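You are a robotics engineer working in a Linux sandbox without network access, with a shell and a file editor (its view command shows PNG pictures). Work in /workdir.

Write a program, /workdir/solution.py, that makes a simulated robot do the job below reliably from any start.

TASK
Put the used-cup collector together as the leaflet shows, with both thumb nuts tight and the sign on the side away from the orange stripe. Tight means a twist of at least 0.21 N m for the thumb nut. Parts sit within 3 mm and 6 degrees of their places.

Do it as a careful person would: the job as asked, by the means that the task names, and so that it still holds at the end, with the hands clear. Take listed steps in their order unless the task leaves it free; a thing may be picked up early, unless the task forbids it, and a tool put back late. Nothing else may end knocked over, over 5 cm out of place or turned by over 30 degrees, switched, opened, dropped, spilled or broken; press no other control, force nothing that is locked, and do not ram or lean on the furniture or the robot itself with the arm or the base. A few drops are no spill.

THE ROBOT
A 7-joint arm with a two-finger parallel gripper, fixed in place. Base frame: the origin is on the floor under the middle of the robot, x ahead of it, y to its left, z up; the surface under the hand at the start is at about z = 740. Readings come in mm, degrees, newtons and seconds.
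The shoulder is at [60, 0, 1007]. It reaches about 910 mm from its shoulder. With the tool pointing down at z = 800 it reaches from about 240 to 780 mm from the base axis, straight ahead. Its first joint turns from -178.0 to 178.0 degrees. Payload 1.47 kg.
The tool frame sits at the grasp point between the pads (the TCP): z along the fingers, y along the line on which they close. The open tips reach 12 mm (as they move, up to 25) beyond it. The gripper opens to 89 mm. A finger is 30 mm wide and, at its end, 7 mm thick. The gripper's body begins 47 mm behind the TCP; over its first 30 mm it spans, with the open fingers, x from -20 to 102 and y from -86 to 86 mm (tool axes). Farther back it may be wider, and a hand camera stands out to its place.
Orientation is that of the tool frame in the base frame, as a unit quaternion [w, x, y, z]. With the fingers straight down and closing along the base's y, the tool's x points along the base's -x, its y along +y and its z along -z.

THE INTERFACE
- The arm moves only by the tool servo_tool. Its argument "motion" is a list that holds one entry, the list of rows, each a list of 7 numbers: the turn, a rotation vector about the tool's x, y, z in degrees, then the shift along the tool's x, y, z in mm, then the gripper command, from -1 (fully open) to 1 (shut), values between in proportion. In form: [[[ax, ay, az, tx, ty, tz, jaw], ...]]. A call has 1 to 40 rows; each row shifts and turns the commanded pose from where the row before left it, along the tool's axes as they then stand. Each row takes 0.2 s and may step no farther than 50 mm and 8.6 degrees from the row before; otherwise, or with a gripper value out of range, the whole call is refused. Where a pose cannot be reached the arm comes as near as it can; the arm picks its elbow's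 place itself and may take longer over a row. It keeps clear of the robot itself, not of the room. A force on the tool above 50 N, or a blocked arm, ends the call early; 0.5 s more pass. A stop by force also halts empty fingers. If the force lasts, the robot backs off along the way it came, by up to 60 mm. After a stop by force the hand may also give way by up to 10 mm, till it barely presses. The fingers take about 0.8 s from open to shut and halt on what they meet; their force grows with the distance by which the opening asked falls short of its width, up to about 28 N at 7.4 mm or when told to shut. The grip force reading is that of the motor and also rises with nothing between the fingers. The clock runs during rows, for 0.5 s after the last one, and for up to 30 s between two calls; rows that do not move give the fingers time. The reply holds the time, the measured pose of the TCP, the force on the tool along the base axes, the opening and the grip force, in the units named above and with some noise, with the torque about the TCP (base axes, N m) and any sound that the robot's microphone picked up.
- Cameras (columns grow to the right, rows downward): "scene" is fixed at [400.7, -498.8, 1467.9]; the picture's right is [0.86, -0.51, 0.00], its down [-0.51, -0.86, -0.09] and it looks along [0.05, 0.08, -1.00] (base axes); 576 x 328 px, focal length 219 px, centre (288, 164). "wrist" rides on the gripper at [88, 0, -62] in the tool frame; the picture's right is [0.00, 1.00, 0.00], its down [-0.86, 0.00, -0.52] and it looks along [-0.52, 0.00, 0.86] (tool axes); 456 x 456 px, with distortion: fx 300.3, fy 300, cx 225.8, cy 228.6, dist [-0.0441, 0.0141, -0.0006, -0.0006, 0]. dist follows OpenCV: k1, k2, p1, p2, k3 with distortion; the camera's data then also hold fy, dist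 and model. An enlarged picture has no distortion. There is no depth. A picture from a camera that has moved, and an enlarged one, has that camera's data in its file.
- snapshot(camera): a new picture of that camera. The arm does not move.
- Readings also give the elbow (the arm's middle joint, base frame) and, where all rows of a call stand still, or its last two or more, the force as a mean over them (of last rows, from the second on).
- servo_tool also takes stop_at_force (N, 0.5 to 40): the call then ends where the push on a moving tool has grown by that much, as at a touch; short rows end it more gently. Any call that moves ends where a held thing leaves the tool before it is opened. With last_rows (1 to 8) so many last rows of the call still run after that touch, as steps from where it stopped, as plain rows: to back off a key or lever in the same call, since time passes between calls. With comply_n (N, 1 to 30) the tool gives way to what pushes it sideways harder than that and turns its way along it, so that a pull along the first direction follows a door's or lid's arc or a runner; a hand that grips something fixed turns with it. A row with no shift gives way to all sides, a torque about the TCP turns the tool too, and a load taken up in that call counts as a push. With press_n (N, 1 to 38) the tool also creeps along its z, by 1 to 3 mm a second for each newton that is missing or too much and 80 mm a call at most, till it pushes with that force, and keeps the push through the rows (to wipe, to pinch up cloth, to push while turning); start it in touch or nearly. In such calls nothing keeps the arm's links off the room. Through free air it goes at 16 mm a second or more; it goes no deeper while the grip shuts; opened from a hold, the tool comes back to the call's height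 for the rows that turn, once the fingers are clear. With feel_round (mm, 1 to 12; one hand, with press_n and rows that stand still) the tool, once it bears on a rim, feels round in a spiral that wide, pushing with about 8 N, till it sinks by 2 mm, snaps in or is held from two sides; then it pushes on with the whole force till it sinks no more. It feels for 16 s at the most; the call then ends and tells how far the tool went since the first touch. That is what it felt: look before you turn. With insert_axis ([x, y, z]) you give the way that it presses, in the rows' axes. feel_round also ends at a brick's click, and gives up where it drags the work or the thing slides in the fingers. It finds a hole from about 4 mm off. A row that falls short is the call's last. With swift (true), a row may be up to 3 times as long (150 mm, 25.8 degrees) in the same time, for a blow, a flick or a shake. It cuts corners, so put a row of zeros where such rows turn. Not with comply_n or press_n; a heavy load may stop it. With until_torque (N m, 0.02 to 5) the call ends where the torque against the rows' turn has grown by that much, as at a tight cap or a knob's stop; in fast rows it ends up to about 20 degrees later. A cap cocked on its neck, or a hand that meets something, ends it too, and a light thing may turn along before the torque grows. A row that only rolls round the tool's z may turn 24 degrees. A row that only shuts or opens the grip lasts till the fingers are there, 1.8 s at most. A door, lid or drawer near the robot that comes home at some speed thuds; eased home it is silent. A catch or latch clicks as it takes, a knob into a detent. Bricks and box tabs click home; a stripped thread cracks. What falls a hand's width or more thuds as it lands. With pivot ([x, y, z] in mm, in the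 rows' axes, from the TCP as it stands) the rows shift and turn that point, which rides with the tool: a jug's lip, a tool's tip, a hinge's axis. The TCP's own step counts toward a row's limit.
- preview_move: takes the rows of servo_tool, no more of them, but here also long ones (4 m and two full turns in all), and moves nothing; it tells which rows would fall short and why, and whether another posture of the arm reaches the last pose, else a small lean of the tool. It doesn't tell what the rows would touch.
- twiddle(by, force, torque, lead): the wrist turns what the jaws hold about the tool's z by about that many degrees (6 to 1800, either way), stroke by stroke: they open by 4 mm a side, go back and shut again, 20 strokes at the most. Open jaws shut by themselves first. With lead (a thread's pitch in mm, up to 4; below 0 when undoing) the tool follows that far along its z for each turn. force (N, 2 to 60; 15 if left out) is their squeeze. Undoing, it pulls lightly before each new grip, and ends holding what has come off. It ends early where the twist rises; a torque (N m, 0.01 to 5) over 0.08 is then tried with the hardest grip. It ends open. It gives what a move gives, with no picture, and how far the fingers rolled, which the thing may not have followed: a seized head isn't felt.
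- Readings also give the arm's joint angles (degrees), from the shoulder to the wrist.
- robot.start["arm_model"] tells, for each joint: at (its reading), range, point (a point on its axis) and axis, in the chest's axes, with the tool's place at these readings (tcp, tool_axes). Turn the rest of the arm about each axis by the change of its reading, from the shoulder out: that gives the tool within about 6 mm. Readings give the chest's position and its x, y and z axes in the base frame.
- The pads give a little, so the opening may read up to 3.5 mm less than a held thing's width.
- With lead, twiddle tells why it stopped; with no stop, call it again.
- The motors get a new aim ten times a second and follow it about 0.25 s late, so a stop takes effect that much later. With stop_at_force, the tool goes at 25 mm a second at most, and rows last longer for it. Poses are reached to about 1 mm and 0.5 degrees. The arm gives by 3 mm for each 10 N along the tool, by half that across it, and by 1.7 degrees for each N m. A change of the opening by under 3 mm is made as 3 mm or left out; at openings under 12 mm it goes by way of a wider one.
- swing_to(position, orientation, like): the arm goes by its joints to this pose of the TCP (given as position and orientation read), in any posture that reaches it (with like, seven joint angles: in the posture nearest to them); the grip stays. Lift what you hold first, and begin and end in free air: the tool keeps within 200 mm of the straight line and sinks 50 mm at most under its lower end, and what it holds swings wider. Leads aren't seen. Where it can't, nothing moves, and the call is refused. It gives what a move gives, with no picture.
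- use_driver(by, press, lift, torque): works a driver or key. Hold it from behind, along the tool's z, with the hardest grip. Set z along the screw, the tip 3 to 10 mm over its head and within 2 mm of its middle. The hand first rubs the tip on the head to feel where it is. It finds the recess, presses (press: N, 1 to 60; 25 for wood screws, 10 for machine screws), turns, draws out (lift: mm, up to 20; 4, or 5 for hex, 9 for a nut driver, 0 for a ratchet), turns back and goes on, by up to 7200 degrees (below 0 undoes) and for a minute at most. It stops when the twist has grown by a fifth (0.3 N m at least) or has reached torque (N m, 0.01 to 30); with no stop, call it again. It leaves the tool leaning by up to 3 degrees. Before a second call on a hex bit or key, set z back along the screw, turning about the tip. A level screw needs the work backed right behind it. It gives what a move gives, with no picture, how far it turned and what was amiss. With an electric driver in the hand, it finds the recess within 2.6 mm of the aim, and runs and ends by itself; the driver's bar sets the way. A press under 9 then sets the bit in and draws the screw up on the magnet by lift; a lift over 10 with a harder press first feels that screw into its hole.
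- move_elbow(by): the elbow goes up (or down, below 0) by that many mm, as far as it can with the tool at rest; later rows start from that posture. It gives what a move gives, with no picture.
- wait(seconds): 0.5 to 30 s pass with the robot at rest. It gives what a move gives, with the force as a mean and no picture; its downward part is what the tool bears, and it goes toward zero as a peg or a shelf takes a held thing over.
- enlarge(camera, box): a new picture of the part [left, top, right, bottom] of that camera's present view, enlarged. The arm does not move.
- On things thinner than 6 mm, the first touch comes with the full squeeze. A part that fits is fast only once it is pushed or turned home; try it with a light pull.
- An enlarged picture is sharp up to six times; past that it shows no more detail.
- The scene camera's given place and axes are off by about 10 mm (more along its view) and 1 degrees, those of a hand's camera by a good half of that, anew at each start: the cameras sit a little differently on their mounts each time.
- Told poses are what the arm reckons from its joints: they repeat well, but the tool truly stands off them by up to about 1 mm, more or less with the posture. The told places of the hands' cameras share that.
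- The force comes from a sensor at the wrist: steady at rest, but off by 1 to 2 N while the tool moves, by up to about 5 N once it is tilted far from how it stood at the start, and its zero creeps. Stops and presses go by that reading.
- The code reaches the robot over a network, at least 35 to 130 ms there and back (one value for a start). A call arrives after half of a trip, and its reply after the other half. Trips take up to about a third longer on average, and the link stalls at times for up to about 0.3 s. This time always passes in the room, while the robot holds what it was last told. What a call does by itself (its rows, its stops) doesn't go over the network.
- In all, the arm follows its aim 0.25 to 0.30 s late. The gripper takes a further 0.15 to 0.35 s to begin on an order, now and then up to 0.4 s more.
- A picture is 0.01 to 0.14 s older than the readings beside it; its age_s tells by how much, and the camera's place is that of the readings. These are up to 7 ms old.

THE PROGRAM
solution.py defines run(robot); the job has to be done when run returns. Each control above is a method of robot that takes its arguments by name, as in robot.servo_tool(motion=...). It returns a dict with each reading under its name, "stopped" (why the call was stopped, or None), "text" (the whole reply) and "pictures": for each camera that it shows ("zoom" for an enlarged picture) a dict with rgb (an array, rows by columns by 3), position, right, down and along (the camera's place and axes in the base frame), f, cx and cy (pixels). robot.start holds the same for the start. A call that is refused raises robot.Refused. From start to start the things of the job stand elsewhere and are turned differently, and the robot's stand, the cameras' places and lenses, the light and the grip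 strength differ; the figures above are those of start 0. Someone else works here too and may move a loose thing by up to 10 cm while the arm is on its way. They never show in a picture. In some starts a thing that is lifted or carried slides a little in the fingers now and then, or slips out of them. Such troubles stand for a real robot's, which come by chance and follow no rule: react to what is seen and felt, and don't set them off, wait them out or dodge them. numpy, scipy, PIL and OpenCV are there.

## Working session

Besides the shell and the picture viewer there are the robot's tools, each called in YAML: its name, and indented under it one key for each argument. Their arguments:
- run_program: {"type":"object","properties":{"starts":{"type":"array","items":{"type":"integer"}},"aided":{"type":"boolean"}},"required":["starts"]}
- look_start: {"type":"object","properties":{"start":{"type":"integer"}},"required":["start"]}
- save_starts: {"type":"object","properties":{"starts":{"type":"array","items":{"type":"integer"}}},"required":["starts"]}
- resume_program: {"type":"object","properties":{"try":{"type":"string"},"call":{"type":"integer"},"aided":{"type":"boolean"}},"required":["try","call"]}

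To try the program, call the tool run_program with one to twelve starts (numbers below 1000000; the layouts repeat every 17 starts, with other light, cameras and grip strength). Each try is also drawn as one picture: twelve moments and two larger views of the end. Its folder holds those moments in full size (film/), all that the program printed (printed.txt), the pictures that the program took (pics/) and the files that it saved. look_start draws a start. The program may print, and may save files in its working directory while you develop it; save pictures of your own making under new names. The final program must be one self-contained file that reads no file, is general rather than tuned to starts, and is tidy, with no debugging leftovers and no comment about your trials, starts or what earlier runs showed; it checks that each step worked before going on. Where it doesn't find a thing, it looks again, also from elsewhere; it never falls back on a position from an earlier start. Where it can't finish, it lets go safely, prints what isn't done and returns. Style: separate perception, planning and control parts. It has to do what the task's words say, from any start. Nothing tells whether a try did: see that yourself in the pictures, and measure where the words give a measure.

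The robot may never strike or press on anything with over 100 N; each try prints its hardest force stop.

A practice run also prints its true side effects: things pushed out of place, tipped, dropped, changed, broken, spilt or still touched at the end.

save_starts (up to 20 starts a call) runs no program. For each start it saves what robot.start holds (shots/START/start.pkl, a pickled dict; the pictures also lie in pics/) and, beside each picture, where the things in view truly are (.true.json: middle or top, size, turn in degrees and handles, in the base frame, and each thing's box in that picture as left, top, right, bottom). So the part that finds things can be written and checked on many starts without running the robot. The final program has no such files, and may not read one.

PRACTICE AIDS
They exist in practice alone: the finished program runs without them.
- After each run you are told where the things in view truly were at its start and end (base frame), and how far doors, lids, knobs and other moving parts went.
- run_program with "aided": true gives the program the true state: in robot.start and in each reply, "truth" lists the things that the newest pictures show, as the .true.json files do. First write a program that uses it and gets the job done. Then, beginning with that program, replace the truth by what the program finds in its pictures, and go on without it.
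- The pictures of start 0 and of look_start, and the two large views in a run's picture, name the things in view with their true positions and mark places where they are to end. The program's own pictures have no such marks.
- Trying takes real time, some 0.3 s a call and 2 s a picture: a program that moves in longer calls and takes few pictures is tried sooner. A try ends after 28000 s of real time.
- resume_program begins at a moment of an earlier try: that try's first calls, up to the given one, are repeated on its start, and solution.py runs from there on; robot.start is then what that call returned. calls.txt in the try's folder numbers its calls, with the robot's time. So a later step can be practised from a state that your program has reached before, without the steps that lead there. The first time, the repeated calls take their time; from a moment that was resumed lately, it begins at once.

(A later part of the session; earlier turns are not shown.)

```bash
cd /workdir/dev; cat src/e_kinematics.py src/f_planning.py src/g_control.py
```

```text
# ============================================================================
# Planning
# ============================================================================

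def hand(position, facing, lean=0.):
    """A tool pose with the fingers down and the camera looking towards `facing`.

    A positive lean swings the fingertips towards the camera's side.
    """
    return pose(position, turn(Z, facing) @ turn(Y, lean) @ np.diag([-1., 1, -1]))


class Kinematics:
    """The arm's postures with the elbow straight up."""
    FREE = [0, 1, 3, 4, 5, 6]

    def __init__(self, start):
        model = start["arm_model"]
        chest = pose(start["chest position"], np.transpose(start["chest axes"]))
        self.rest, limits = np.array(model["at"]), np.array(model["range"])
        self.lowest = np.maximum(limits[:, 0] + 10, [-180, -180, -180, 36, -120, -60, -180])
        self.highest = np.minimum(limits[:, 1] - [10, 10, 10, 3, 10, 10, 10], [180, 180, 180, 180, 120, 180, 180])
        self.points = apply(chest, model["point"])
        self.axes = unit(np.array(model["axis"]) @ chest[:3, :3].T)
        self.tool = chest @ pose(model["tcp"], Rotation.from_matrix(np.transpose(model["tool_axes"])).as_matrix())
        self.shoulder = self.points[0]

    def forward(self, joints):
        """The tool's pose, and the point and the axis of each joint."""
        turns = Rotation.from_rotvec(self.axes * (joints - self.rest)[:, None], degrees=True).as_matrix()
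        moved, points, axes = np.eye(4), [], []
        for point, axis, rotation in zip(self.points, self.axes, turns):
            points.append(apply(moved, point))
            axes.append(moved[:3, :3] @ axis)
            moved = moved @ pose(point - rotation @ point, rotation)
        return moved @ self.tool, np.array(points), np.array(axes)

    def solve(self, tool):
        """Joint angles for a tool pose, or None where it is out of easy reach."""
        bearing = heading(tool[:3, 3] - 250 * tool[:3, 2] - self.shoulder)
        level = turn_between(tool[:3, 2], -Z) @ tool[:3, 0]
        joints = np.array([bearing, 10, 0, 100, 0, 70, wrap(bearing - heading(level))])
        for _ in range(30):
            reached, points, axes = self.forward(joints)
            miss = np.r_[tool[:3, 3] - reached[:3, 3], 3.5 * turn_vector(tool[:3, :3] @ reached[:3, :3].T)]
            if np.abs(miss).max() < .3:
                joints[6] = wrap(joints[6])
                within = ((joints > self.lowest) & (joints < self.highest)).all()
                return joints if within and abs(joints[5]) > 12 else None  # a straight wrist moves badly
            effect = np.c_[np.radians(np.cross(axes, reached[:3, 3] - points)), 3.5 * axes][self.FREE].T
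            step = np.linalg.solve(effect.T @ effect + .02 * np.eye(6), effect.T @ miss)
            joints[self.FREE] += step * min(1, 25 / np.abs(step).max())
        return None


def hand_points(opening):
    """Points all over the gripper, its camera and the wrist, in the tool frame."""
    fingers = [(x, side * (opening / 2 + share * np.interp(back, *FINGER)), tip_reach(opening) - back)
               for side in SIDES for back in range(0, 76, 5) for x in (-15, -5, 5, 15) for share in (0, .5, 1)]
    return np.vstack([fingers, _HAND_BODY])


_HAND_BODY = np.vstack([piece.skin(14) for piece in (
    Bulk((44, 100), (-77, -47)), Bulk((76, 106), (-150, -77)), Bulk((88,), (-290, -150)),
    Bulk((34, 60), (-88, -47), (87, 0)), Bulk((66, 40), (-150, -88), (71, 0)))])


class Scene:
    """The things of the job, and the room around them that the arm must keep out of.

    `site` lies under the middle of the base, with x pointing away from the robot.
    """

    def __init__(self, site, shoulder, overhead_camera):
        self.site, self.things = site, []
        self.unseen = []  # room that is kept clear till it has been looked at
        leaflet = site @ pose((87, 0, 100), turn(Y, 36))
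        self.table = (Bulk((3000, 3000), (-100, 0)), site)
        self.robot = (Bulk((240,), (-600, 100)), pose(shoulder))
        self.surroundings = [
            (Bulk((260, 450), (0, 100), (207, 0)), site), (Bulk((10, 430), (0, 332), (5, 0)), leaflet),
            (Bulk((100, 3000), (0, 900), (350, 0)), site), (Bulk((100,), (-30, 200)), pose(overhead_camera)),
            (Bulk((540, 400), (0, 70), (30, 670)), site), (Bulk((220, 400), (0, 370), (190, 670)), site),
            (Bulk((540, 400), (0, 40), (30, -680)), site)]

    def of(self, part):
        return [thing for thing in self.things if thing.part is part]

    def obstacles(self, without=()):
        return self.surroundings + self.unseen + [(piece, thing.at) for thing in self.things if thing not in without
                                                  for piece in thing.part.bulk]

    def canopy(self):
        """The room that the loose things might take if someone moved them."""
        return [(Bulk((thing.part.size + 150,), (TABLE, thing.skin[:, 2].max())), pose(thing.middle * [1, 1, 0]))
                for thing in self.things if thing.loose]

    def open_table(self, step):
        """Places all over the table where a part may lie."""
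        places = grid(np.eye(4), (-260, 290), (-470, 460), step)
        return apply(self.site, places[(places[:, 0] < 78) | (np.abs(places[:, 1]) > 222)])


def gap(points, obstacles, enough=40.):
    """The least distance from the points to the obstacles, counted up to `enough`."""
    middle = (points.min(0) + points.max(0)) / 2
    radius = np.linalg.norm(points - middle, axis=1).max()
    for bulk, at in obstacles:
        back = inverse(at)
        if bulk.distance(apply(back, middle)) < radius + enough:
            enough = min(enough, bulk.distance(apply(back, points)).min())
    return enough


def backed(tool, distance):
    return shifted(tool, -distance * tool[:3, 2])


def strain(joints):
    """How awkward a posture is: the elbow folded far, the wrist bent back, or the hand rolled near its limit."""
    return max(0, joints[3] - 140) / 5 + 12 * (joints[5] < 0) + max(0, abs(joints[6]) - 130) / 10


def spins(part):
    """The turns about its own axis that leave a part looking the same."""
    return [pose(rotation=turn(Z, angle)) for angle in range(0, 360, part.symmetry or 15)]


class Planner:
    """Chooses tool poses and paths that the arm can reach and that touch nothing."""
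    LINK_RADIUS = 58

    def __init__(self, kinematics, scene, camera):
        self.kinematics, self.scene, self.camera = kinematics, scene, camera

    def room(self, joints, points, without=(), table=True, more=()):
        """How far the arm, and these points that ride on the tool, are from everything."""
        tool, centres, _ = self.kinematics.forward(joints)
        obstacles = self.scene.obstacles(without) + [self.scene.table] * table + list(more)
        links = np.vstack([np.linspace(a, b, 8) for a, b in zip(centres[3:6], centres[4:7])])
        return min(gap(apply(tool, points), obstacles + [self.scene.robot]),
                   gap(links, obstacles + [self.scene.table], 40 + self.LINK_RADIUS) - self.LINK_RADIUS)

    def free(self, tool, points, margin, most_strain=np.inf):
        """Whether the arm gets there with this margin."""
        joints = self.kinematics.solve(tool)
        return joints is not None and strain(joints) < most_strain and self.room(joints, points) > margin

    def viewpoint(self, target, distance, facing, lean, points):
        """A free tool pose that shows the target from about this distance and side."""
        options = itertools.product(range(-180, 180, 30), (0, -15, 15, -30, 30), (1, .8, 1.2, .6))
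        for aside, tilt, share in sorted(options, key=lambda o: abs(o[0]) / 3 + abs(o[1]) + 70 * abs(o[2] - 1)):
            tool = hand((0, 0, 0), facing + aside, lean + tilt)
            tool = shifted(tool, target - apply(tool @ self.camera.on_tool, share * distance * Z))
            if self.free(tool, points, 30, 3.5):
                return tool
        return None

    def way_out(self, tool, distance, points):
        """The farthest reachable pose, up to this distance behind the tool, that is not cramped."""
        for back in range(distance, 40, -10):
            if self.free(backed(tool, back), points, 2):
                return backed(tool, back)
        return backed(tool, min(distance, 40))

    def exits(self, tool, joints, points):
        """(distance, tool pose, posture) for the places that a free straight move leads to."""
        found, least = [(0, tool, joints)], min(self.room(joints, points) - 1, 6)
        inward = unit((self.kinematics.shoulder - tool[:3, 3]) * [1, 1, 0])
        for way in Z, unit(Z + .5 * inward), unit(Z - .5 * inward), -tool[:3, 2]:
            for distance in range(20, 321, 20):
                moved = shifted(tool, distance * way)
                posture = self.kinematics.solve(moved)
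                if posture is None or self.room(posture, points) < least:
                    break
                if distance % 40 == 0 and not any(np.allclose(moved, other[1], atol=5) for other in found):
                    found.append((distance + 20 * (way is not Z), moved, posture))
        return found

    def route(self, start, joints, goal, points):
        """A free way: the pose to go straight to, and the postures to swing through from there.

        The last of them leads straight to the goal. None if there is no such way.
        """
        end = self.kinematics.solve(goal)
        if end is None:
            return None

        def free(posture):
            return self.room(posture, points, more=canopy) > margin

        def clear(a, b):
            on_the_way = np.linspace(a, b, int(np.abs(b - a) @ [12, 12, 6, 9, 6, 6, 3] / 25) + 3)[1:-1]
            coarse_first = np.argsort([format(i + 1, "012b")[::-1] for i in range(len(on_the_way))])
            return all(map(free, on_the_way[coarse_first]))

        exits = self.exits(start, joints, points), self.exits(goal, end, points)
        detours = [self.kinematics.solve(pose(apply(self.scene.site, (x, y, z)), tool[:3, :3]))
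                   for z in (220, 300, 150) for x in (-150, -230) for y in (0, -200, 200) for tool in (start, goal)]
        for margin, canopy in (20, self.scene.canopy()), (25, ()), (10, ()):
            outs, ins = ([way for way in ways if free(way[2])] for ways in exits)
            for a, b in sorted(itertools.product(outs, ins), key=lambda pair: pair[0][0] + pair[1][0]):
                if clear(a[2], b[2]):
                    return a[1], [b[2]]
            for via in (posture for posture in detours if posture is not None and free(posture)):
                a = next((a for a in outs if clear(a[2], via)), None)
                b = a and next((b for b in ins if clear(via, b[2])), None)
                if b:
                    return a[1], [via, b[2]]
        return None

    @staticmethod
    def holds(part, grip):
        """The tool's poses in the part's frame that hold it, the straightest first, and their leans."""
        for lean, spin in itertools.product(sorted(grip.leans, key=abs), grip.spins):
            hold = backed(hand(grip.point, spin, lean), tip_reach(grip.width) - grip.bite)
            if grip.corner is not None:
                if hold[:3, 2] @ grip.corner < .4:
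                    continue
                hold = shifted(hold, -FINGER_WIDTH / 2 * np.sign(hold[:3, 0] @ grip.corner) * hold[:3, 0])
            if gap(apply(hold, _HAND_BODY), [(piece, np.eye(4)) for piece in part.bulk]) > 3:
                yield hold, abs(lean)

    def stance(self, part, at, grip, hold, without=(), margin=2., dislike=lambda tool: 0):
        """The drawback of the best turn of a part at `at` for the hand to stand in this hold, and that turn.

        The hand has to be free there, and also a little way up and back.
        """
        points, options = hand_points(grip.opening), []
        for spin in spins(part):
            tool = at @ spin @ hold
            if abs(tool[2, 1]) > .2 or gap(apply(tool, points), [self.scene.table]) < 1:
                continue
            room = min(gap(apply(shifted(tool, out * unit(Z - tool[:3, 2])), points),
                           self.scene.obstacles(without), 20) for out in (0, 25, 50))
            if room > margin:
                tilt = angle_between(tool[:3, 2], -Z)
                options.append((60 / room + tilt / 8 + tilt ** 2 / 200 + 30 * abs(tool[2, 1]), spin))
        best = (np.inf, None)
        for drawback, spin in sorted(options, key=lambda option: option[0]):
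            if drawback >= best[0]:
                break
            tool = at @ spin @ hold
            postures = [self.kinematics.solve(t) for t in (tool, shifted(tool, 40 * Z), backed(tool, 40))]
            if all(q is not None and self.room(q, points, without, table=False) > margin for q in postures):
                best = min(best, (drawback + strain(postures[0]) + dislike(tool), spin), key=lambda option: option[0])
        return best

    def grasp(self, thing, seat):
        """The grip and the hold (tool pose in its frame) to take a thing so that it can be put at `seat`, or None."""
        def dislike(tool):
            eye = (backed(tool, 40) @ self.camera.on_tool)[:3, 3]
            blocked = hidden(thing.skin[::5], eye, [other for other in self.scene.things if other is not thing])
            alike = [abs(tool[:3, 1] @ old[:3, 1]) > .9 and tool[:3, 2] @ old[:3, 2] > .99 for old in thing.tried]
            return 20 * max(blocked.mean() - .25, 0) + 15 * sum(alike)

        for grip in thing.part.grips:
            least, best = np.inf, None
            for hold, lean in self.holds(thing.part, grip):
                if lean / 4 >= least:
                    break
                picking, spin = self.stance(thing.part, thing.at, grip, hold, [thing], dislike=dislike)
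                if picking + lean / 4 < least:
                    drawback = picking + lean / 4 + self.stance(thing.part, seat, grip, hold, [thing])[0]
                    if drawback < least:
                        least, best = drawback, spin @ hold
            if best is not None:
                return grip, best
        return None

    def stopover(self, thing):
        """A free pose on the table from which a thing is easier to take, and the grasp to get it there; or None."""
        obstacles, need = self.scene.obstacles([thing]), thing.part.size / 2 + 45
        spots = [spot for y_range in ((-370, -249), (250, 371)) for spot in grid(self.scene.site, (-160, 21), y_range, 60)
                 if gap(spot[None] + 10 * Z, obstacles, need) >= need]
        spots.sort(key=lambda spot: np.linalg.norm(spot - thing.middle))
        for rest in thing.part.stopovers:
            gain = rest[2, 2] - thing.at[2, 2]
            for spot, angle in itertools.product(spots[::3][:4], range(0, 360, 360 if rest[2, 2] > .99 else 90)):
                at = pose(spot, self.scene.site[:3, :3] @ turn(Z, angle)) @ rest
                grasp = gain > -.2 and self.grasp(thing, at)
                if grasp and (gain > .2 or self.grasp(Thing(thing.part, at), thing.seat)):
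                    return at, grasp
        return None


# ============================================================================
# Control
# ============================================================================

class Trouble(Exception):
    """Something did not go as planned; the step is tried again."""


class Arm:
    """Moves the tool and the fingers, and keeps the latest readings."""
    WIDEST = 88.9

    def __init__(self, robot, kinematics):
        self.robot, self.kinematics, self.jaw = robot, kinematics, -1.
        self._read(robot.start)
        self.aim = self.tool  # the commanded pose, from which the rows of servo_tool count

    def _read(self, reply):
        w, x, y, z = reply["orientation"]
        self.tool = pose(reply["position"], Rotation.from_quat([x, y, z, w]).as_matrix())
        self.joints, self.opening = np.array(reply["joint angles"]), reply["grip_width"]
        self.force, self.torque = np.array(reply["force"]), np.array(reply["ft_torque"])
        self.stopped = reply.get("stopped")

    def _servo(self, rows, **options):
        try:
            self._read(self.robot.servo_tool(motion=[[[*map(float, row), self.jaw] for row in rows]], **options))
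        except self.robot.Refused as refusal:
            raise Trouble(f"a move was refused ({refusal})") from refusal

    def picture(self, box):
        return self.robot.enlarge(camera="wrist", box=box)["pictures"]["zoom"]

    def rest(self, seconds=.5):
        self._read(self.robot.wait(seconds=seconds))

    def follow(self, path, **options):
        """Goes through these poses, which lie close together; False if it was stopped on the way."""
        for first in range(0, len(path), 40):
            poses = [self.aim] + path[first:first + 40]
            self._servo([np.roll(twist_of(inverse(a) @ b), 3) for a, b in zip(poses, poses[1:])], **options)
            self.aim = poses[-1]
            if self.stopped:
                self.aim = self.tool
                if "on the row's line" in self.stopped:
                    line = [between(a, b, share) for a, b in zip(poses, poses[1:]) for share in np.linspace(0, 1, 21)]
                    self.aim = min(line, key=lambda at: np.linalg.norm((at - self.tool)[:3, 3]))
                return False
        return True

    def move(self, goal, step=25., **options):
        """Goes straight to the goal; False if it was stopped on the way."""
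        way = twist_of(inverse(self.aim) @ goal)
        count = int(np.ceil(max(np.linalg.norm(way[:3]) / step, np.linalg.norm(way[3:]) / 6, 1)))
        return self.follow([between(self.aim, goal, (i + 1) / count) for i in range(count)], **options)

    def feel(self, goal, force=5):
        """Goes slowly to the goal; False if it touched something first."""
        return self.move(goal, 4, stop_at_force=force)

    def swing(self, joints):
        """Goes by the joints to this posture; False if it was stopped on the way."""
        tool = self.kinematics.forward(joints)[0]
        x, y, z, w = Rotation.from_matrix(tool[:3, :3]).as_quat().tolist()
        try:
            self._read(self.robot.swing_to(position=tool[:3, 3].tolist(), orientation=[w, x, y, z],
                                           like=joints.tolist()))
        except self.robot.Refused:
            count = int(np.abs(joints - self.joints) @ [15, 15, 10, 10, 8, 8, 6] / 35) + 2
            path = [self.kinematics.forward(posture)[0] for posture in np.linspace(self.joints, joints, count)]
            return self.move(path[0]) and self.follow(path[1:])
        self.aim = self.tool if self.stopped else tool
        return not self.stopped

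    def set_fingers(self, opening):
        self.jaw = float(np.clip(1 - 2 * opening / self.WIDEST, -1, 1))
        self._servo(np.zeros((2, 6)))

    def search_hole(self, direction, radius, force):
        """Presses the held part along `direction` and lets it feel round for the way in."""
        self._servo(np.zeros((2, 6)), press_n=force, feel_round=radius,
                    insert_axis=(self.aim[:3, :3].T @ direction).tolist())
        self.aim = self.tool

    def twiddle(self, by, **options):
        self._read(self.robot.twiddle(by=float(by), **options))
        self.aim, self.jaw = self.tool, float(np.clip(1 - 2 * self.opening / self.WIDEST, -1, 1))
```

```bash
cd /workdir/dev; cat src/h_job.py
```

```text
# ============================================================================
# The job
# ============================================================================

class Bench:
    """The robot at its table: it moves about freely and keeps track of where things are."""
    ABOVE = (180, 31)  # (facing, lean) at which the hand camera looks straight down
    SIDE_VIEWS = (ABOVE, (270, 10), (90, 10))

    def __init__(self, robot):
        self.start, self.kinematics = robot.start, Kinematics(robot.start)
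        self.arm = Arm(robot, self.kinematics)
        self.camera = Camera(robot.start["pictures"]["wrist"], self.kinematics.tool)
        self.scene = self.planner = self.base = None
        self.held = self.grip = self.hold = None  # the thing in the fingers, its grip, its pose in the tool frame

    # ---- moving and looking ----

    def riding(self):
        """Points on everything that moves with the tool."""
        points = hand_points(self.arm.opening)
        return np.vstack([points, apply(self.hold, self.held.part.skin)]) if self.held else points

    def swing(self, joints):
        if not self.arm.swing(joints):
            raise Trouble(f"the arm was stopped on its way ({self.arm.stopped})")

    def move(self, goal, step=25.):
        if not self.arm.move(goal, step):
            raise Trouble(f"the arm was stopped on its way ({self.arm.stopped})")

    def travel(self, goal):
        route = self.planner.route(self.arm.aim, self.arm.joints, goal, self.riding())
        if route is None:
            raise Trouble("there is no free way for the arm")
        if not np.allclose(route[0], self.arm.aim):
            self.move(route[0])
        for joints in route[1]:
            self.swing(joints)
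        self.move(goal)

    def look(self, points=None):
        """A picture of these points, or of all that the hand camera sees."""
        self.arm.rest()
        whole = [0, 0, self.camera.width, self.camera.width]
        box = whole if points is None else self.camera.box_around(self.arm.tool, points)
        return View(self.camera, self.arm.picture(box), self.arm.tool[:3, 3], self.arm.opening)

    def look_from(self, target, distance, sides, points=None):
        """Pictures of the target from those of these sides (facing on the site, lean) that the arm can get to."""
        views = []
        for facing, lean in sides:
            facing += heading(self.scene.site[:3, 0])
            tool = self.planner.viewpoint(target, distance, facing, lean, self.riding())
            if tool is not None:
                self.travel(tool)
                views.append(self.look(points))
        return views

    def others(self, thing):
        """All things but this one, with the held thing where it is now."""
        if self.held:
            self.held.at = self.arm.tool @ self.hold
        return [other for other in self.scene.things + [self.held] if other and other is not thing]

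    # ---- finding things ----

    def find_base(self):
        """Sweeps the table with the camera till the base is seen; sets up the scene around it."""
        foot = self.kinematics.shoulder * [1, 1, 0]
        self.move(shifted(self.arm.aim, max(TABLE + 370 - self.arm.aim[2, 3], 0) * Z))
        first = heading(self.arm.tool[:3, 3] - foot)
        for radius, aside in itertools.product((430, 520), (0, -25, 25, -50, 50, -80, 80)):
            bearing = first + aside
            joints = self.kinematics.solve(hand(foot + turn(Z, bearing) @ [radius, 0, TABLE + 370], bearing + 180, 31))
            if joints is None:
                continue
            self.swing(joints)
            view = self.look()
            places = grid(pose([*view.pose[:2, 3], TABLE]), (-340, 340), (-340, 340), 8)
            for guess in candidates([view], BASE, ways_to_lie(BASE, np.eye(4)), places, 8, 1, 2):
                sighting = measure([view], BASE, guess, slack(8, 4, .7, 3))
                if sighting.edges > .6 and sighting.in_view > .4:
                    site = levelled(sighting.at)
                    if site[:3, 0] @ (site[:3, 3] - foot) < 0:
                        site = site @ HALF_TURN
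                    self.scene = Scene(site, self.kinematics.shoulder, self.start["pictures"]["scene"]["position"])
                    self.planner = Planner(self.kinematics, self.scene, self.camera)
                    self.base = Thing(BASE, site)
                    self.scene.things.append(self.base)
                    return view
        raise Trouble("the base is nowhere to be seen")

    def survey(self):
        """Looks over the table, sets the camera right by the base, and finds all parts."""
        views = [self.find_base()]
        site = self.scene.site
        self.scene.unseen = [(Bulk((560, 900), (0, 140), (10, 0)), site)]
        for x, y, distance, side in ((-20, 290, 420, self.ABOVE), (-20, 30, 380, (270, 0)), (-20, 0, 380, self.ABOVE),
                                     (-20, -280, 400, self.ABOVE), (110, -320, 380, self.ABOVE),
                                     (-30, -260, 420, (270, 5)), (0, -30, 380, (90, 0)), (-40, 260, 420, (90, 5))):
            views += self.look_from(apply(site, (x, y, 20)), distance, [side])
        for spread in slack(9, 5, .7, 2), slack(3, 3, .7, 1):
            sightings = [(view, measure([view], BASE, self.base.at, spread)) for view in views]
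            good = [(view, sighting.at) for view, sighting in sightings if sighting.edges > .5 and sighting.in_view > .7]
            if len(good) < 3:
                raise Trouble("the base does not show well enough to set the camera by it")
            self.base.at = calibrate(self.camera, good, levelled(self.base.at))
        note("calibration", len(good), twist_of(self.camera.mount), twist_of(self.base.at))
        self.search_table(views)
        for part, holder in HOLDERS.items():
            standing = [levelled(thing.at) for thing in self.scene.of(part) if thing.upright]
            for at in standing or find(views, holder, self.scene.open_table(6), 6, self.scene.things):
                self.scene.things.append(Thing(holder, at))
        self.scene.unseen = []
        note("things", len(views), [(t.part.name, twist_of(inverse(self.base.at) @ t.at).round().tolist()) for t in self.scene.things])

    def take_stock(self, views):
        """Notes the missing parts that these pictures show; True if none is missing any more."""
        for part, count in KIT.items():
            missing = count - len(self.scene.of(part))
            for at in find(views, part, self.scene.open_table(6), 6, self.scene.things, missing) if missing else ():
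                self.scene.things.append(Thing(part, at))
        return all(len(self.scene.of(part)) == count for part, count in KIT.items())

    def search_table(self, views):
        """Adds pictures from all over the table to these, till every part is found."""
        for side in self.SIDE_VIEWS:
            if len(views) > 5 and self.take_stock(views):
                return
            for x, y in (120, 320), (-100, 300), (-140, 0), (-100, -300), (140, -320):
                views += self.look_from(apply(self.scene.site, (x, y, 20)), 360, [side])
        self.take_stock(views)

    def find_stripe(self):
        """Turns the base's frame so that its x points away from the orange stripe."""
        front, plain = apply(self.base.at, [(-58, y, z) for y in (-70, 70) for z in (-10, 30)]), 0
        for facing in 50, -50, 25, -25:
            for view in self.look_from(front.mean(0), 330, [(facing, -20)], front):
                orange, in_view = stripe_share(view, self.base.at)
                note("stripe", orange, in_view, view=view)
                if in_view > .5 and orange > .5:
                    return
                plain += in_view > .5
        if plain < 2:
            raise Trouble("the front of the base does not show")
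        self.base.at = self.base.at @ HALF_TURN

    def locate(self, thing):
        """Measures a loose thing from above, and follows it and its loose neighbours if they have been moved."""
        distance = 250 + .4 * thing.part.size
        views = self.look_from(thing.middle, distance, [self.ABOVE])
        if not views:
            raise Trouble(f"there is no free place to look at the {thing.part.name} from")
        gone = []
        for other in self.scene.things:
            if other.loose and np.linalg.norm(other.middle - thing.middle) < 170:
                spread = slack(4, 3, 3, 3) if other.part is PLATE else slack(4, 1.5, 2, 5)
                sighting = measure(views, other.part, other.at, spread, self.others(other))
                if other is thing: note("locate", sighting, other.part, view=views[0])
                if other is thing and sighting.merit > .5:
                    thing.at = right_way_round(views, thing.part, sighting.at)
                    thing.doubtful |= sighting.merit < .7
                elif other is thing or sighting.merit < .3 and sighting.in_view > .7:
                    gone.append(other)
        if gone:
            note("gone", [other.part.name for other in gone])
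            views += self.look_from(thing.middle, distance + 80, self.SIDE_VIEWS[1:])
        while gone:
            other, places = gone.pop(), self.scene.open_table(5)
            places = places[np.linalg.norm((places - other.middle)[:, :2], axis=1) < 170]
            taken = [rest for rest in self.others(other) if rest not in gone]
            found = (find(views, other.part, places, 5, taken)
                     or find(views, other.part, places, 5, taken, spread=slack(5, 5, 8, 6)))
            note("found again", other.part, [twist_of(inverse(self.base.at) @ at) for at in found], view=views[-1])
            if found:
                other.at, other.doubtful = found[0], True
            elif other is thing:
                self.scene.things.remove(thing)
                raise Trouble(f"the {thing.part.name} is not where it was")
        if len(thing.part.rests) > 1 and thing.skin[:, 2].min() < TABLE + 10 and (thing.doubtful or not thing.upright):
            self.examine(thing)
        for holder in self.scene.of(HOLDERS.get(thing.part)):
            if thing.upright and np.linalg.norm((thing.at - holder.at)[:2, 3]) < 15:
                holder.at = levelled(thing.at)

    def examine(self, thing):
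        """Takes close-ups of a thing on the table to make sure which way it lies."""
        around = thing.middle + (thing.part.size / 2 + 10) * np.r_[np.eye(3), -np.eye(3)]
        views = self.look_from(thing.middle, 200 + .5 * thing.part.size, self.SIDE_VIEWS, around)
        places = grid(pose([*thing.middle[:2], self.base.at[2, 3]]), (-18, 19), (-18, 19), 3)
        for thing.at in find(views, thing.part, places, 3, self.others(thing), spread=slack(3, 3, 5, 5)):
            thing.doubtful = False
        for view in views: note("examined", thing.doubtful, Sighting(view, thing.part, thing.at, self.others(thing)), thing.part, view=view)


class Assembly(Bench):
    """Builds the collector step by step."""
    TRIES = 7
    TWIST = .3  # N m to tighten the nuts with

    def keep_trying(self, step):
        """Repeats a step, clearing up after each trouble, till it goes through."""
        for attempt in range(self.TRIES):
            try:
                if attempt:
                    self.recover()
                return step()
            except Trouble as trouble:
                note("TROUBLE", str(trouble))
                if attempt == self.TRIES - 1:
                    raise
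                print(f"Trying again: {trouble}.")

    # ---- picking up ----

    def pick(self, thing, grip, hold):
        """Takes the thing in this hold, and lifts it."""
        arm, part = self.arm, thing.part
        thing.tried.append(thing.at @ hold)
        arm.set_fingers(grip.opening)
        standoff = tip_reach(grip.opening) + 10 - apply(inverse(hold), part.skin)[:, 2].min()
        self.travel(self.planner.way_out(thing.at @ hold, int(np.clip(standoff, 20, 70)), self.riding()))
        view = self.look(thing.skin)
        flat = part is not PLATE and settled(part, thing.at, self.base.at[2, 3]) is not None
        spread = slack(2.5, .15, .3, 1.5) if flat else slack(2.5, 2, 1.5, 1.5)
        if part is SIGN and thing.upright:
            spread[4] = 2.5  # it may lean in its holder
        sighting = measure([view], part, thing.at, spread, self.others(thing), levelled(thing.at, thing.at[2, 3]))
        note("before grasp", sighting, part, twist_of(hold), view=view)
        if sighting.in_view > .3:
            if sighting.merit < .3:
                raise Trouble(f"the {part.name} is not where it was")
            thing.at = sighting.at
        tool, clear = thing.at @ hold, arm.aim
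        self.move(backed(tool, (inverse(clear) @ tool)[2, 3]))
        if not arm.feel(tool, 4):
            note("met", twist_of(inverse(tool) @ arm.tool), arm.force, arm.torque, arm.opening, arm.stopped, view=self.look())
            short = (inverse(arm.tool) @ tool)[2, 3]
            if short > max(.85 * grip.bite, 2):
                self.move(clear)
                raise Trouble(f"the fingers met something on the way to the {part.name}")
            self.move(backed(tool, short + tip_reach(grip.width) - tip_reach(grip.opening)))
        arm.set_fingers(0)
        note("grip", arm.opening, arm.force)
        if not max(grip.width - 4.5, 1) < arm.opening < grip.width + 4:
            arm.set_fingers(grip.opening)
            self.move(clear)
            raise Trouble(f"the fingers missed the {part.name}")
        self.scene.things.remove(thing)
        self.held, self.grip, thing.source = thing, grip, thing.at
        self.hold = shifted(inverse(hold), (inverse(arm.tool) @ tool)[:3, 3] * [1, 0, 1])
        self.move(shifted(arm.aim, 15 * Z), 5)
        self.move(shifted(arm.aim, 25 * Z), 10)
        self.check_hold()

    def check_hold(self, also=np.zeros((0, 3))):
        """Measures how the held thing sits in the fingers now; returns the picture, which `also` shows these points."""
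        part, skin = self.held.part, apply(self.arm.tool @ self.hold, self.held.part.skin)
        view = self.look(np.vstack([also, skin, skin - 8 * Z]))
        across = view.tool[:3, 1]
        level = unit(np.cross(across, Z))
        pads = pose(apply(view.tool, (tip_reach(self.arm.opening) - self.grip.bite) * Z),
                    np.c_[level, across, np.cross(level, across)])
        best = None
        # It may have slid down, or also swung between the pads, a little or a lot.
        for spread in [.15, .4, 5, .3, .4, .3], [3, .6, 7, .5, 7, .5], [5, .6, 9, .5, 25, .5]:
            if best is None or best.edges < .7:
                sighting = measure([view], part, view.tool @ self.hold, np.array(spread), self.others(self.held), pads)
                if best is None or sighting.edges > best.edges + .1:
                    best = sighting
        note("in hand", best, part, twist_of(inverse(pads) @ best.at @ inverse(view.tool @ self.hold) @ pads), self.arm.opening, self.arm.force, view=view)
        if self.arm.opening < 1 or best.merit < .2:
            raise Trouble(f"the {part.name} is not in the fingers as it was")
        self.hold = inverse(view.tool) @ best.at
        return view

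    # ---- putting down ----

    def carrying_to(self, at):
        """The tool pose that brings the held thing to `at`, with as little turning as its shape allows."""
        now = self.arm.aim @ self.hold
        if self.held.part.symmetry:
            at = min((at @ spin for spin in spins(self.held.part)), key=lambda p: angle_between(p[:3, 0], now[:3, 0]))
        else:
            at = pose(at[:3, 3], turn_between(now[:3, 2], at[:3, 2]) @ now[:3, :3])
        return at @ inverse(self.hold)

    def bring_over(self, at, height):
        """Carries the held thing to this height above the pose `at`."""
        hold = inverse(self.hold)
        spin = self.planner.stance(self.held.part, shifted(at, 2 * Z), self.grip, hold, margin=.3)[1]
        if spin is None:
            raise Trouble(f"the {self.held.part.name} cannot be put there as it is held")
        self.travel(shifted(at @ spin @ hold, height * Z))

    def lower(self, target, depth):
        """Lowers the held thing into a seat that is this deep; True if it went all the way down."""
        def standing_off():
            return (self.arm.tool @ self.hold - target)[2, 3]

        self.move(self.carrying_to(shifted(target, (depth + 4) * Z)), 5)
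        self.arm.feel(self.carrying_to(shifted(target, -3 * Z)), 5)
        note("lowered", twist_of(inverse(target) @ self.arm.tool @ self.hold), self.arm.stopped, self.arm.force, self.arm.torque)
        if depth and standing_off() > 2 and self.arm.opening > 1:
            self.arm.search_hole(-Z, 4, 8)
            note("searched", twist_of(inverse(target) @ self.arm.tool @ self.hold), self.arm.stopped)
        if self.arm.opening < 1:
            raise Trouble(f"the {self.held.part.name} has left the fingers")
        return standing_off() < 2

    def insert(self, carrier, seat, depth):
        """Brings the held thing over its seat on the carrier and lowers it in; returns where the seat was seen."""
        part = self.held.part
        self.bring_over(carrier.at @ seat, depth + 18)
        for _ in range(3):
            view = self.check_hold(apply(carrier.at @ seat, 1.3 * part.skin[part.skin[:, 2] < depth]))
            sighting = measure([view], carrier.part, carrier.at, slack(1.2, .3, .1, .2), self.others(carrier))
            note("carrier", sighting, carrier.part, twist_of(inverse(carrier.at) @ sighting.at), view=view)
            target = (sighting.at if sighting.edges > .5 and sighting.in_view > .15 else carrier.at) @ seat
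            if self.lower(target, depth):
                return target
            self.move(self.carrying_to(shifted(target, (depth + 18) * Z)), 10)
        raise Trouble(f"the {part.name} does not go in")

    def let_go(self):
        """Opens the fingers and draws them back."""
        self.held.at = self.arm.tool @ self.hold
        self.arm.set_fingers(self.grip.opening)
        self.scene.things.append(self.held)
        self.held = None
        self.move(self.planner.way_out(self.arm.aim, 70, self.riding()), 10)

    def set_down(self, at):
        """Puts the held thing on the table, or back into its holder."""
        holders = self.scene.of(HOLDERS.get(self.held.part))
        depth = max([h.skin[:, 2].max() - TABLE for h in holders if np.linalg.norm((h.at - at)[:2, 3]) < 15] + [0])
        self.bring_over(at, depth + 25)
        self.check_hold()
        self.move(self.carrying_to(shifted(at, (depth + 15) * Z)), 10)
        self.lower(at, depth)
        self.held.doubtful = True
        self.let_go()

    def recover(self):
        """Gets the hand empty after a trouble."""
        self.arm.rest()
        if self.held and self.arm.opening < 1:
            note("dropped", self.held.part, apply(inverse(self.base.at), self.arm.tool[:3, 3]), view=self.look())
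            thing, self.held = self.held, None
            thing.at = shifted(thing.source, (self.arm.tool @ self.hold - thing.source)[:3, 3] * [1, 1, 0])
            if np.linalg.norm((thing.at - thing.seat)[:2, 3]) < 10:
                thing.at = thing.seat
            thing.doubtful, thing.tried = True, []
            self.scene.things.append(thing)
        if self.held:
            self.set_down(self.held.source)

    # ---- the steps ----

    def fit(self, part, carrier, seat, depth):
        """Finds a loose part and puts it at its seat on the carrier, into which it goes by `depth`."""
        def attempt():
            place = carrier.at @ seat
            if len(self.scene.of(part)) < KIT[part]:
                self.search_table([])
            loose = [thing for thing in self.scene.of(part) if thing.loose]
            if not loose:
                raise Trouble(f"the {part.name} is nowhere to be seen")
            thing = min(loose, key=lambda other: np.linalg.norm(other.middle - place[:3, 3]))
            thing.seat = place
            self.locate(thing)
            if not same_pose(part, thing.at, place, 3.5, 5):
                self.take(thing)
                place = self.insert(carrier, seat, depth)
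                self.let_go()
                view = self.look(thing.skin)
                sighting = measure([view], part, place, slack(1.5, 1.5, 1.5, 1.5), self.others(thing))
                note("fitted", sighting, part, twist_of(inverse(place) @ sighting.at), view=view)
                if sighting.merit < .25 or not same_pose(part, sighting.at, place, 3.5, 5):
                    raise Trouble(f"the {part.name} does not seem to sit in its place")
                thing.at = sighting.at
            thing.at, thing.loose = thing.at if part is PLATE else place, False
            note("done", part)
            return thing

        return self.keep_trying(attempt)

    def take(self, thing):
        """Picks a thing up so that it can go to its seat; one that lies awkwardly is first set down another way."""
        for _ in range(3):
            resting = None if thing.part is PLATE else settled(thing.part, thing.at, self.base.at[2, 3])
            thing.at = thing.at if resting is None else resting
            grasp = self.planner.grasp(thing, thing.seat)
            if grasp:
                return self.pick(thing, *grasp)
            stopover = self.planner.stopover(thing)
            if stopover is None:
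                break
            note("stopover", thing.part, twist_of(inverse(self.base.at) @ stopover[0]))
            self.pick(thing, *stopover[1])
            self.set_down(stopover[0])
            thing.tried = []
            self.locate(thing)
        thing.doubtful = True
        raise Trouble(f"there is no way to take the {thing.part.name}")

    def straddle(self, thing):
        """Puts the open fingers round a fitted thing, as straight from above as may be."""
        grip = thing.part.grips[0]
        for hold, _ in self.planner.holds(thing.part, grip):
            spin = self.planner.stance(thing.part, thing.at, grip, hold, [thing], margin=.3)[1]
            if spin is not None:
                self.arm.set_fingers(grip.opening)
                self.travel(backed(thing.at @ spin @ hold, 40))
                return self.move(thing.at @ spin @ hold, 10)
        raise Trouble(f"the {thing.part.name} is out of reach")

    @staticmethod
    def gap_under(nut):
        return THREAD + (nut.at - nut.seat)[2, 3]

    def turn_nut(self, nut, turns, **options):
        """Turns a nut on its post and measures where that leaves it; returns why the turning stopped, if it did."""
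        self.straddle(nut)
        self.arm.twiddle(360 * turns, lead=PITCH * np.sign(turns), **options)
        stopped = self.arm.stopped or ""
        view = self.look(nut.middle + 1.5 * (nut.skin - nut.middle))
        expected = shifted(nut.at, -min(turns * PITCH, self.gap_under(nut)) * Z)
        sighting = measure([view], NUT, expected, slack(.1, 3, .1, .1))
        nut.at = shifted(nut.at, (sighting.at - nut.at)[2, 3] * Z)
        note("turned", sighting, NUT, turns, stopped, "gap", self.gap_under(nut), view=view)
        self.move(backed(self.arm.aim, 40))
        return stopped

    def run_down(self, nut):
        """Turns a nut down its thread till it nearly meets the plate; bearing on it alone, it would lever it up."""
        while (gap := self.gap_under(nut)) > 1.7:
            self.turn_nut(nut, min((gap - 1) / PITCH, 2.5))
            if self.gap_under(nut) > gap - .1:
                self.turn_nut(nut, -.5)
                raise Trouble("a thumb nut does not run down its thread")

    def tighten(self, nut):
        if "torque asked for" not in self.turn_nut(nut, 2.5, torque=self.TWIST):
            raise Trouble("a thumb nut has not taken the full twist")
        if self.gap_under(nut) > 1.7:
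            self.turn_nut(nut, -1)
            raise Trouble("a thumb nut is fast but not down on the plate")

    def stand_straight(self, sign):
        """Nudges the sign upright in its slot, where it has play, by nearly closing the fingers on it."""
        self.straddle(sign)
        self.arm.set_fingers(sign.part.grips[0].width + 3)
        self.arm.rest(1)
        self.arm.set_fingers(sign.part.grips[0].opening)
        view = self.look(sign.skin)
        sighting = measure([view], SIGN, sign.at, np.array([.5, 1, .5, .5, 3, .5]), self.others(sign), sign.at)
        note("straight", sighting, SIGN, twist_of(inverse(sign.at) @ sighting.at), view=view)
        self.move(backed(self.arm.aim, 50), 10)
        if not same_pose(SIGN, sighting.at, sign.at, 2.5, 2):
            raise Trouble("the sign leans in its slot")

    def fit_nuts(self):
        height = PLATE_FOOT + PLATE_TOP + THREAD
        first, second = [self.fit(NUT, self.base, pose((0, side * POST_Y, height)), POST_TOP - height) for side in SIDES]
        for action, nut in ((self.run_down, second), (self.run_down, first), (self.tighten, first),
                            (self.tighten, second), (self.tighten, first)):
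            self.keep_trying(lambda: action(nut))

    def fit_sign(self):
        sign = self.fit(SIGN, self.scene.of(PLATE)[0], pose((SLOT_X, 0, PLATE_TOP)), SLOT_TOP - PLATE_TOP)
        self.keep_trying(lambda: self.stand_straight(sign))

    def steps(self):
        """The leaflet's steps in their order, as (name, action)."""
        def one(part):
            return self.scene.of(part)[0]

        return [
            ("finding the parts", lambda: self.keep_trying(self.survey)),
            ("finding the stripe", lambda: self.keep_trying(self.find_stripe)),
            ("the drain bottle", lambda: self.fit(BOTTLE, self.base, pose((0, 0, DECK)), 8)),
            ("the cup tubes", lambda: [self.fit(TUBE, self.base, pose((0, side * SPIGOT_Y, DECK)), 12) for side in SIDES]),
            ("the top plate", lambda: self.fit(PLATE, self.base, pose((0, 0, PLATE_FOOT)), POST_TOP - PLATE_FOOT)),
            ("the thumb nuts", self.fit_nuts),
            ("the funnel", lambda: self.fit(FUNNEL, one(PLATE), pose((0, 0, COLLAR_TOP - SPOUT)), SPOUT)),
            ("the strainer", lambda: self.fit(STRAINER, one(FUNNEL), pose((0, 0, LEDGE)), 70 - LEDGE)),
            ("the sign", self.fit_sign)]

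    def withdraw(self):
        """Puts down whatever is still held, and takes the hand clear of everything."""
        try:
            self.recover()
        except Trouble:
            if self.held:
                self.arm.feel(shifted(self.arm.aim, (TABLE - self.arm.aim[2, 3]) * Z), 4)
                self.let_go()
        if self.scene:
            self.look_from(apply(self.scene.site, (-60, 0, 100)), 380, [self.ABOVE])


def run(robot):
    job = Assembly(robot)
    steps = job.steps()
    try:
        while steps:
            steps[0][1]()
            steps.pop(0)
        print("The collector is put together.")
    except (Trouble, robot.Refused) as trouble:
        print(f"Stopped: {trouble}. Not done: {', '.join(name for name, _ in steps)}.")
    try:
        job.withdraw()
    except (Trouble, robot.Refused) as trouble:
        print(f"The hand could not be taken clear: {trouble}.")
```

```bash
cd /workdir/dev; cat rl.py t13.py t14.py x.py last.sh; ls ../runs | tail -12; nproc
```

```text
from env import *
PARTS={p.name:p for p in list(globals().values()) if isinstance(p,Part)}
class Run:
    def __init__(s,name):
        s.dir=glob.glob(f'/workdir/runs/{name}*')[0]; s.D=pickle.load(open(s.dir+'/log.pkl','rb')); s.L=s.D['log']; st=s.D['start']
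        s.K=Kinematics(st); s.cam=Camera(st['pictures']['wrist'],s.K.tool)
    def view(s,k):
        e=s.L[k]; s.cam.mount=e['mount']; return View(s.cam,e['pic'],e['pic'].get('tcp',e['tool'][:3,3]),e['pic'].get('opening',e['opening']))
    def base(s,k): return [t for t in s.L[k]['things'] if t[0]=='base'][0][1]['at']
from rl import *
R=Run('028_start126'); b=R.base(59); at=R.L[59]['items'][0][1]; mid=apply(at,NUT.middle)
V=[R.view(k) for k in (59,60,61)]
t0=time.time(); S=find_fallen(V,NUT,mid,15,3,[]); print(time.time()-t0)
for s in S[:8]: print(round(s.merit,2),round(s.edges,2),apply(inverse(b)@s.at,NUT.middle),angle_between(s.at[:3,2],Z))
from t7 import *
rng=np.random.default_rng(1)
def solve(P,S,th,depth=0):
    g=P.grasp(th,th.seat)
    if g:
        tool=th.at@g[1]; sp=P.stance(th.part,th.seat,g[0],g[1],[th])[1]
        return '%d>%d'%(angle_between(tool[:3,2],-Z),angle_between((th.seat@sp@g[1])[:3,2],-Z))
    if depth>1: return 'FAIL'
    s=P.stopover(th)
    if s is None: return 'NONE'
    th.at=s[0] if th.part is not STRAINER else pose(s[0][:3,3]*[1,1,0]+[0,0,740])
    return 'so,'+solve(P,S,th,depth+1)
for n in map(int,sys.argv[2:]):
    S,K,cam=scene_of(n); P=Planner(K,S,cam); out=[]
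    for th,seat in jobs_of(S):
        p=th.part; th.seat=seat; src=th.at
        for ri,rest in enumerate(p.rests):
            if ri==0 or p.name[-4:] not in sys.argv[1].split(','): continue
            res=[]
            for k in range(4 if p is SIGN else 2):
                for _ in range(100):
                    a=rng.uniform(0,360) if p is not SIGN else heading(S.site[:3,0])+180*(k%2)+rng.normal(0,20)
                    at=pose([*src[:2,3],740],turn(Z,a))@pose((rng.uniform(5,35),0,0))@rest
                    if p is SIGN and k>1: at=at@pose(2*SIGN.middle,turn(X,180))
                    th.at=at
                    if gap(th.skin,S.obstacles([th]))>1: break
                t0=time.time(); res.append(solve(P,S,th)+('(%.0fs)'%(time.time()-t0) if time.time()-t0>15 else ''))
            out.append('%s%d: %s'%(p.name[-4:],ri,' '.join(res)))
        th.at=seat; th.loose=False
    print(n,' | '.join(out),flush=True)


def experiment(robot):
    job = resume(robot, '024_start6', 9); arm = job.arm
    job.TRIES = 3
    plate = job.scene.of(PLATE)[0]; funnel = job.scene.of(FUNNEL)[0]; funnel.at = shifted(funnel.at, -2 * Z)
    job.fit(STRAINER, funnel, pose((0, 0, LEDGE)), 70 - LEDGE)
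    job.fit(SIGN, plate, pose((SLOT_X, 0, PLATE_TOP)), SLOT_TOP - PLATE_TOP)
#!/bin/bash
cd /workdir/runs; d=$(ls -d [0-9]* | tail -1); echo $d; cd $d; grep -vE "${3:-XXXX}" notes.txt | tail -${1:-30} | cut -c1-230; [ "${2:-0}" != 0 ] && tail -$2 calls_full.txt | sed 's/\["joints allow[^"]*"//; s/np.float64//; s/; the commanded pose now lies[^\[]*//' | grep -v enlarge | cut -c1-520
025_start6
026_start6
027_start102
027_start103
027_start104
027_start105
027_start106
027_start107
027_start109
027_start110
028_start124
028_start126
2
```

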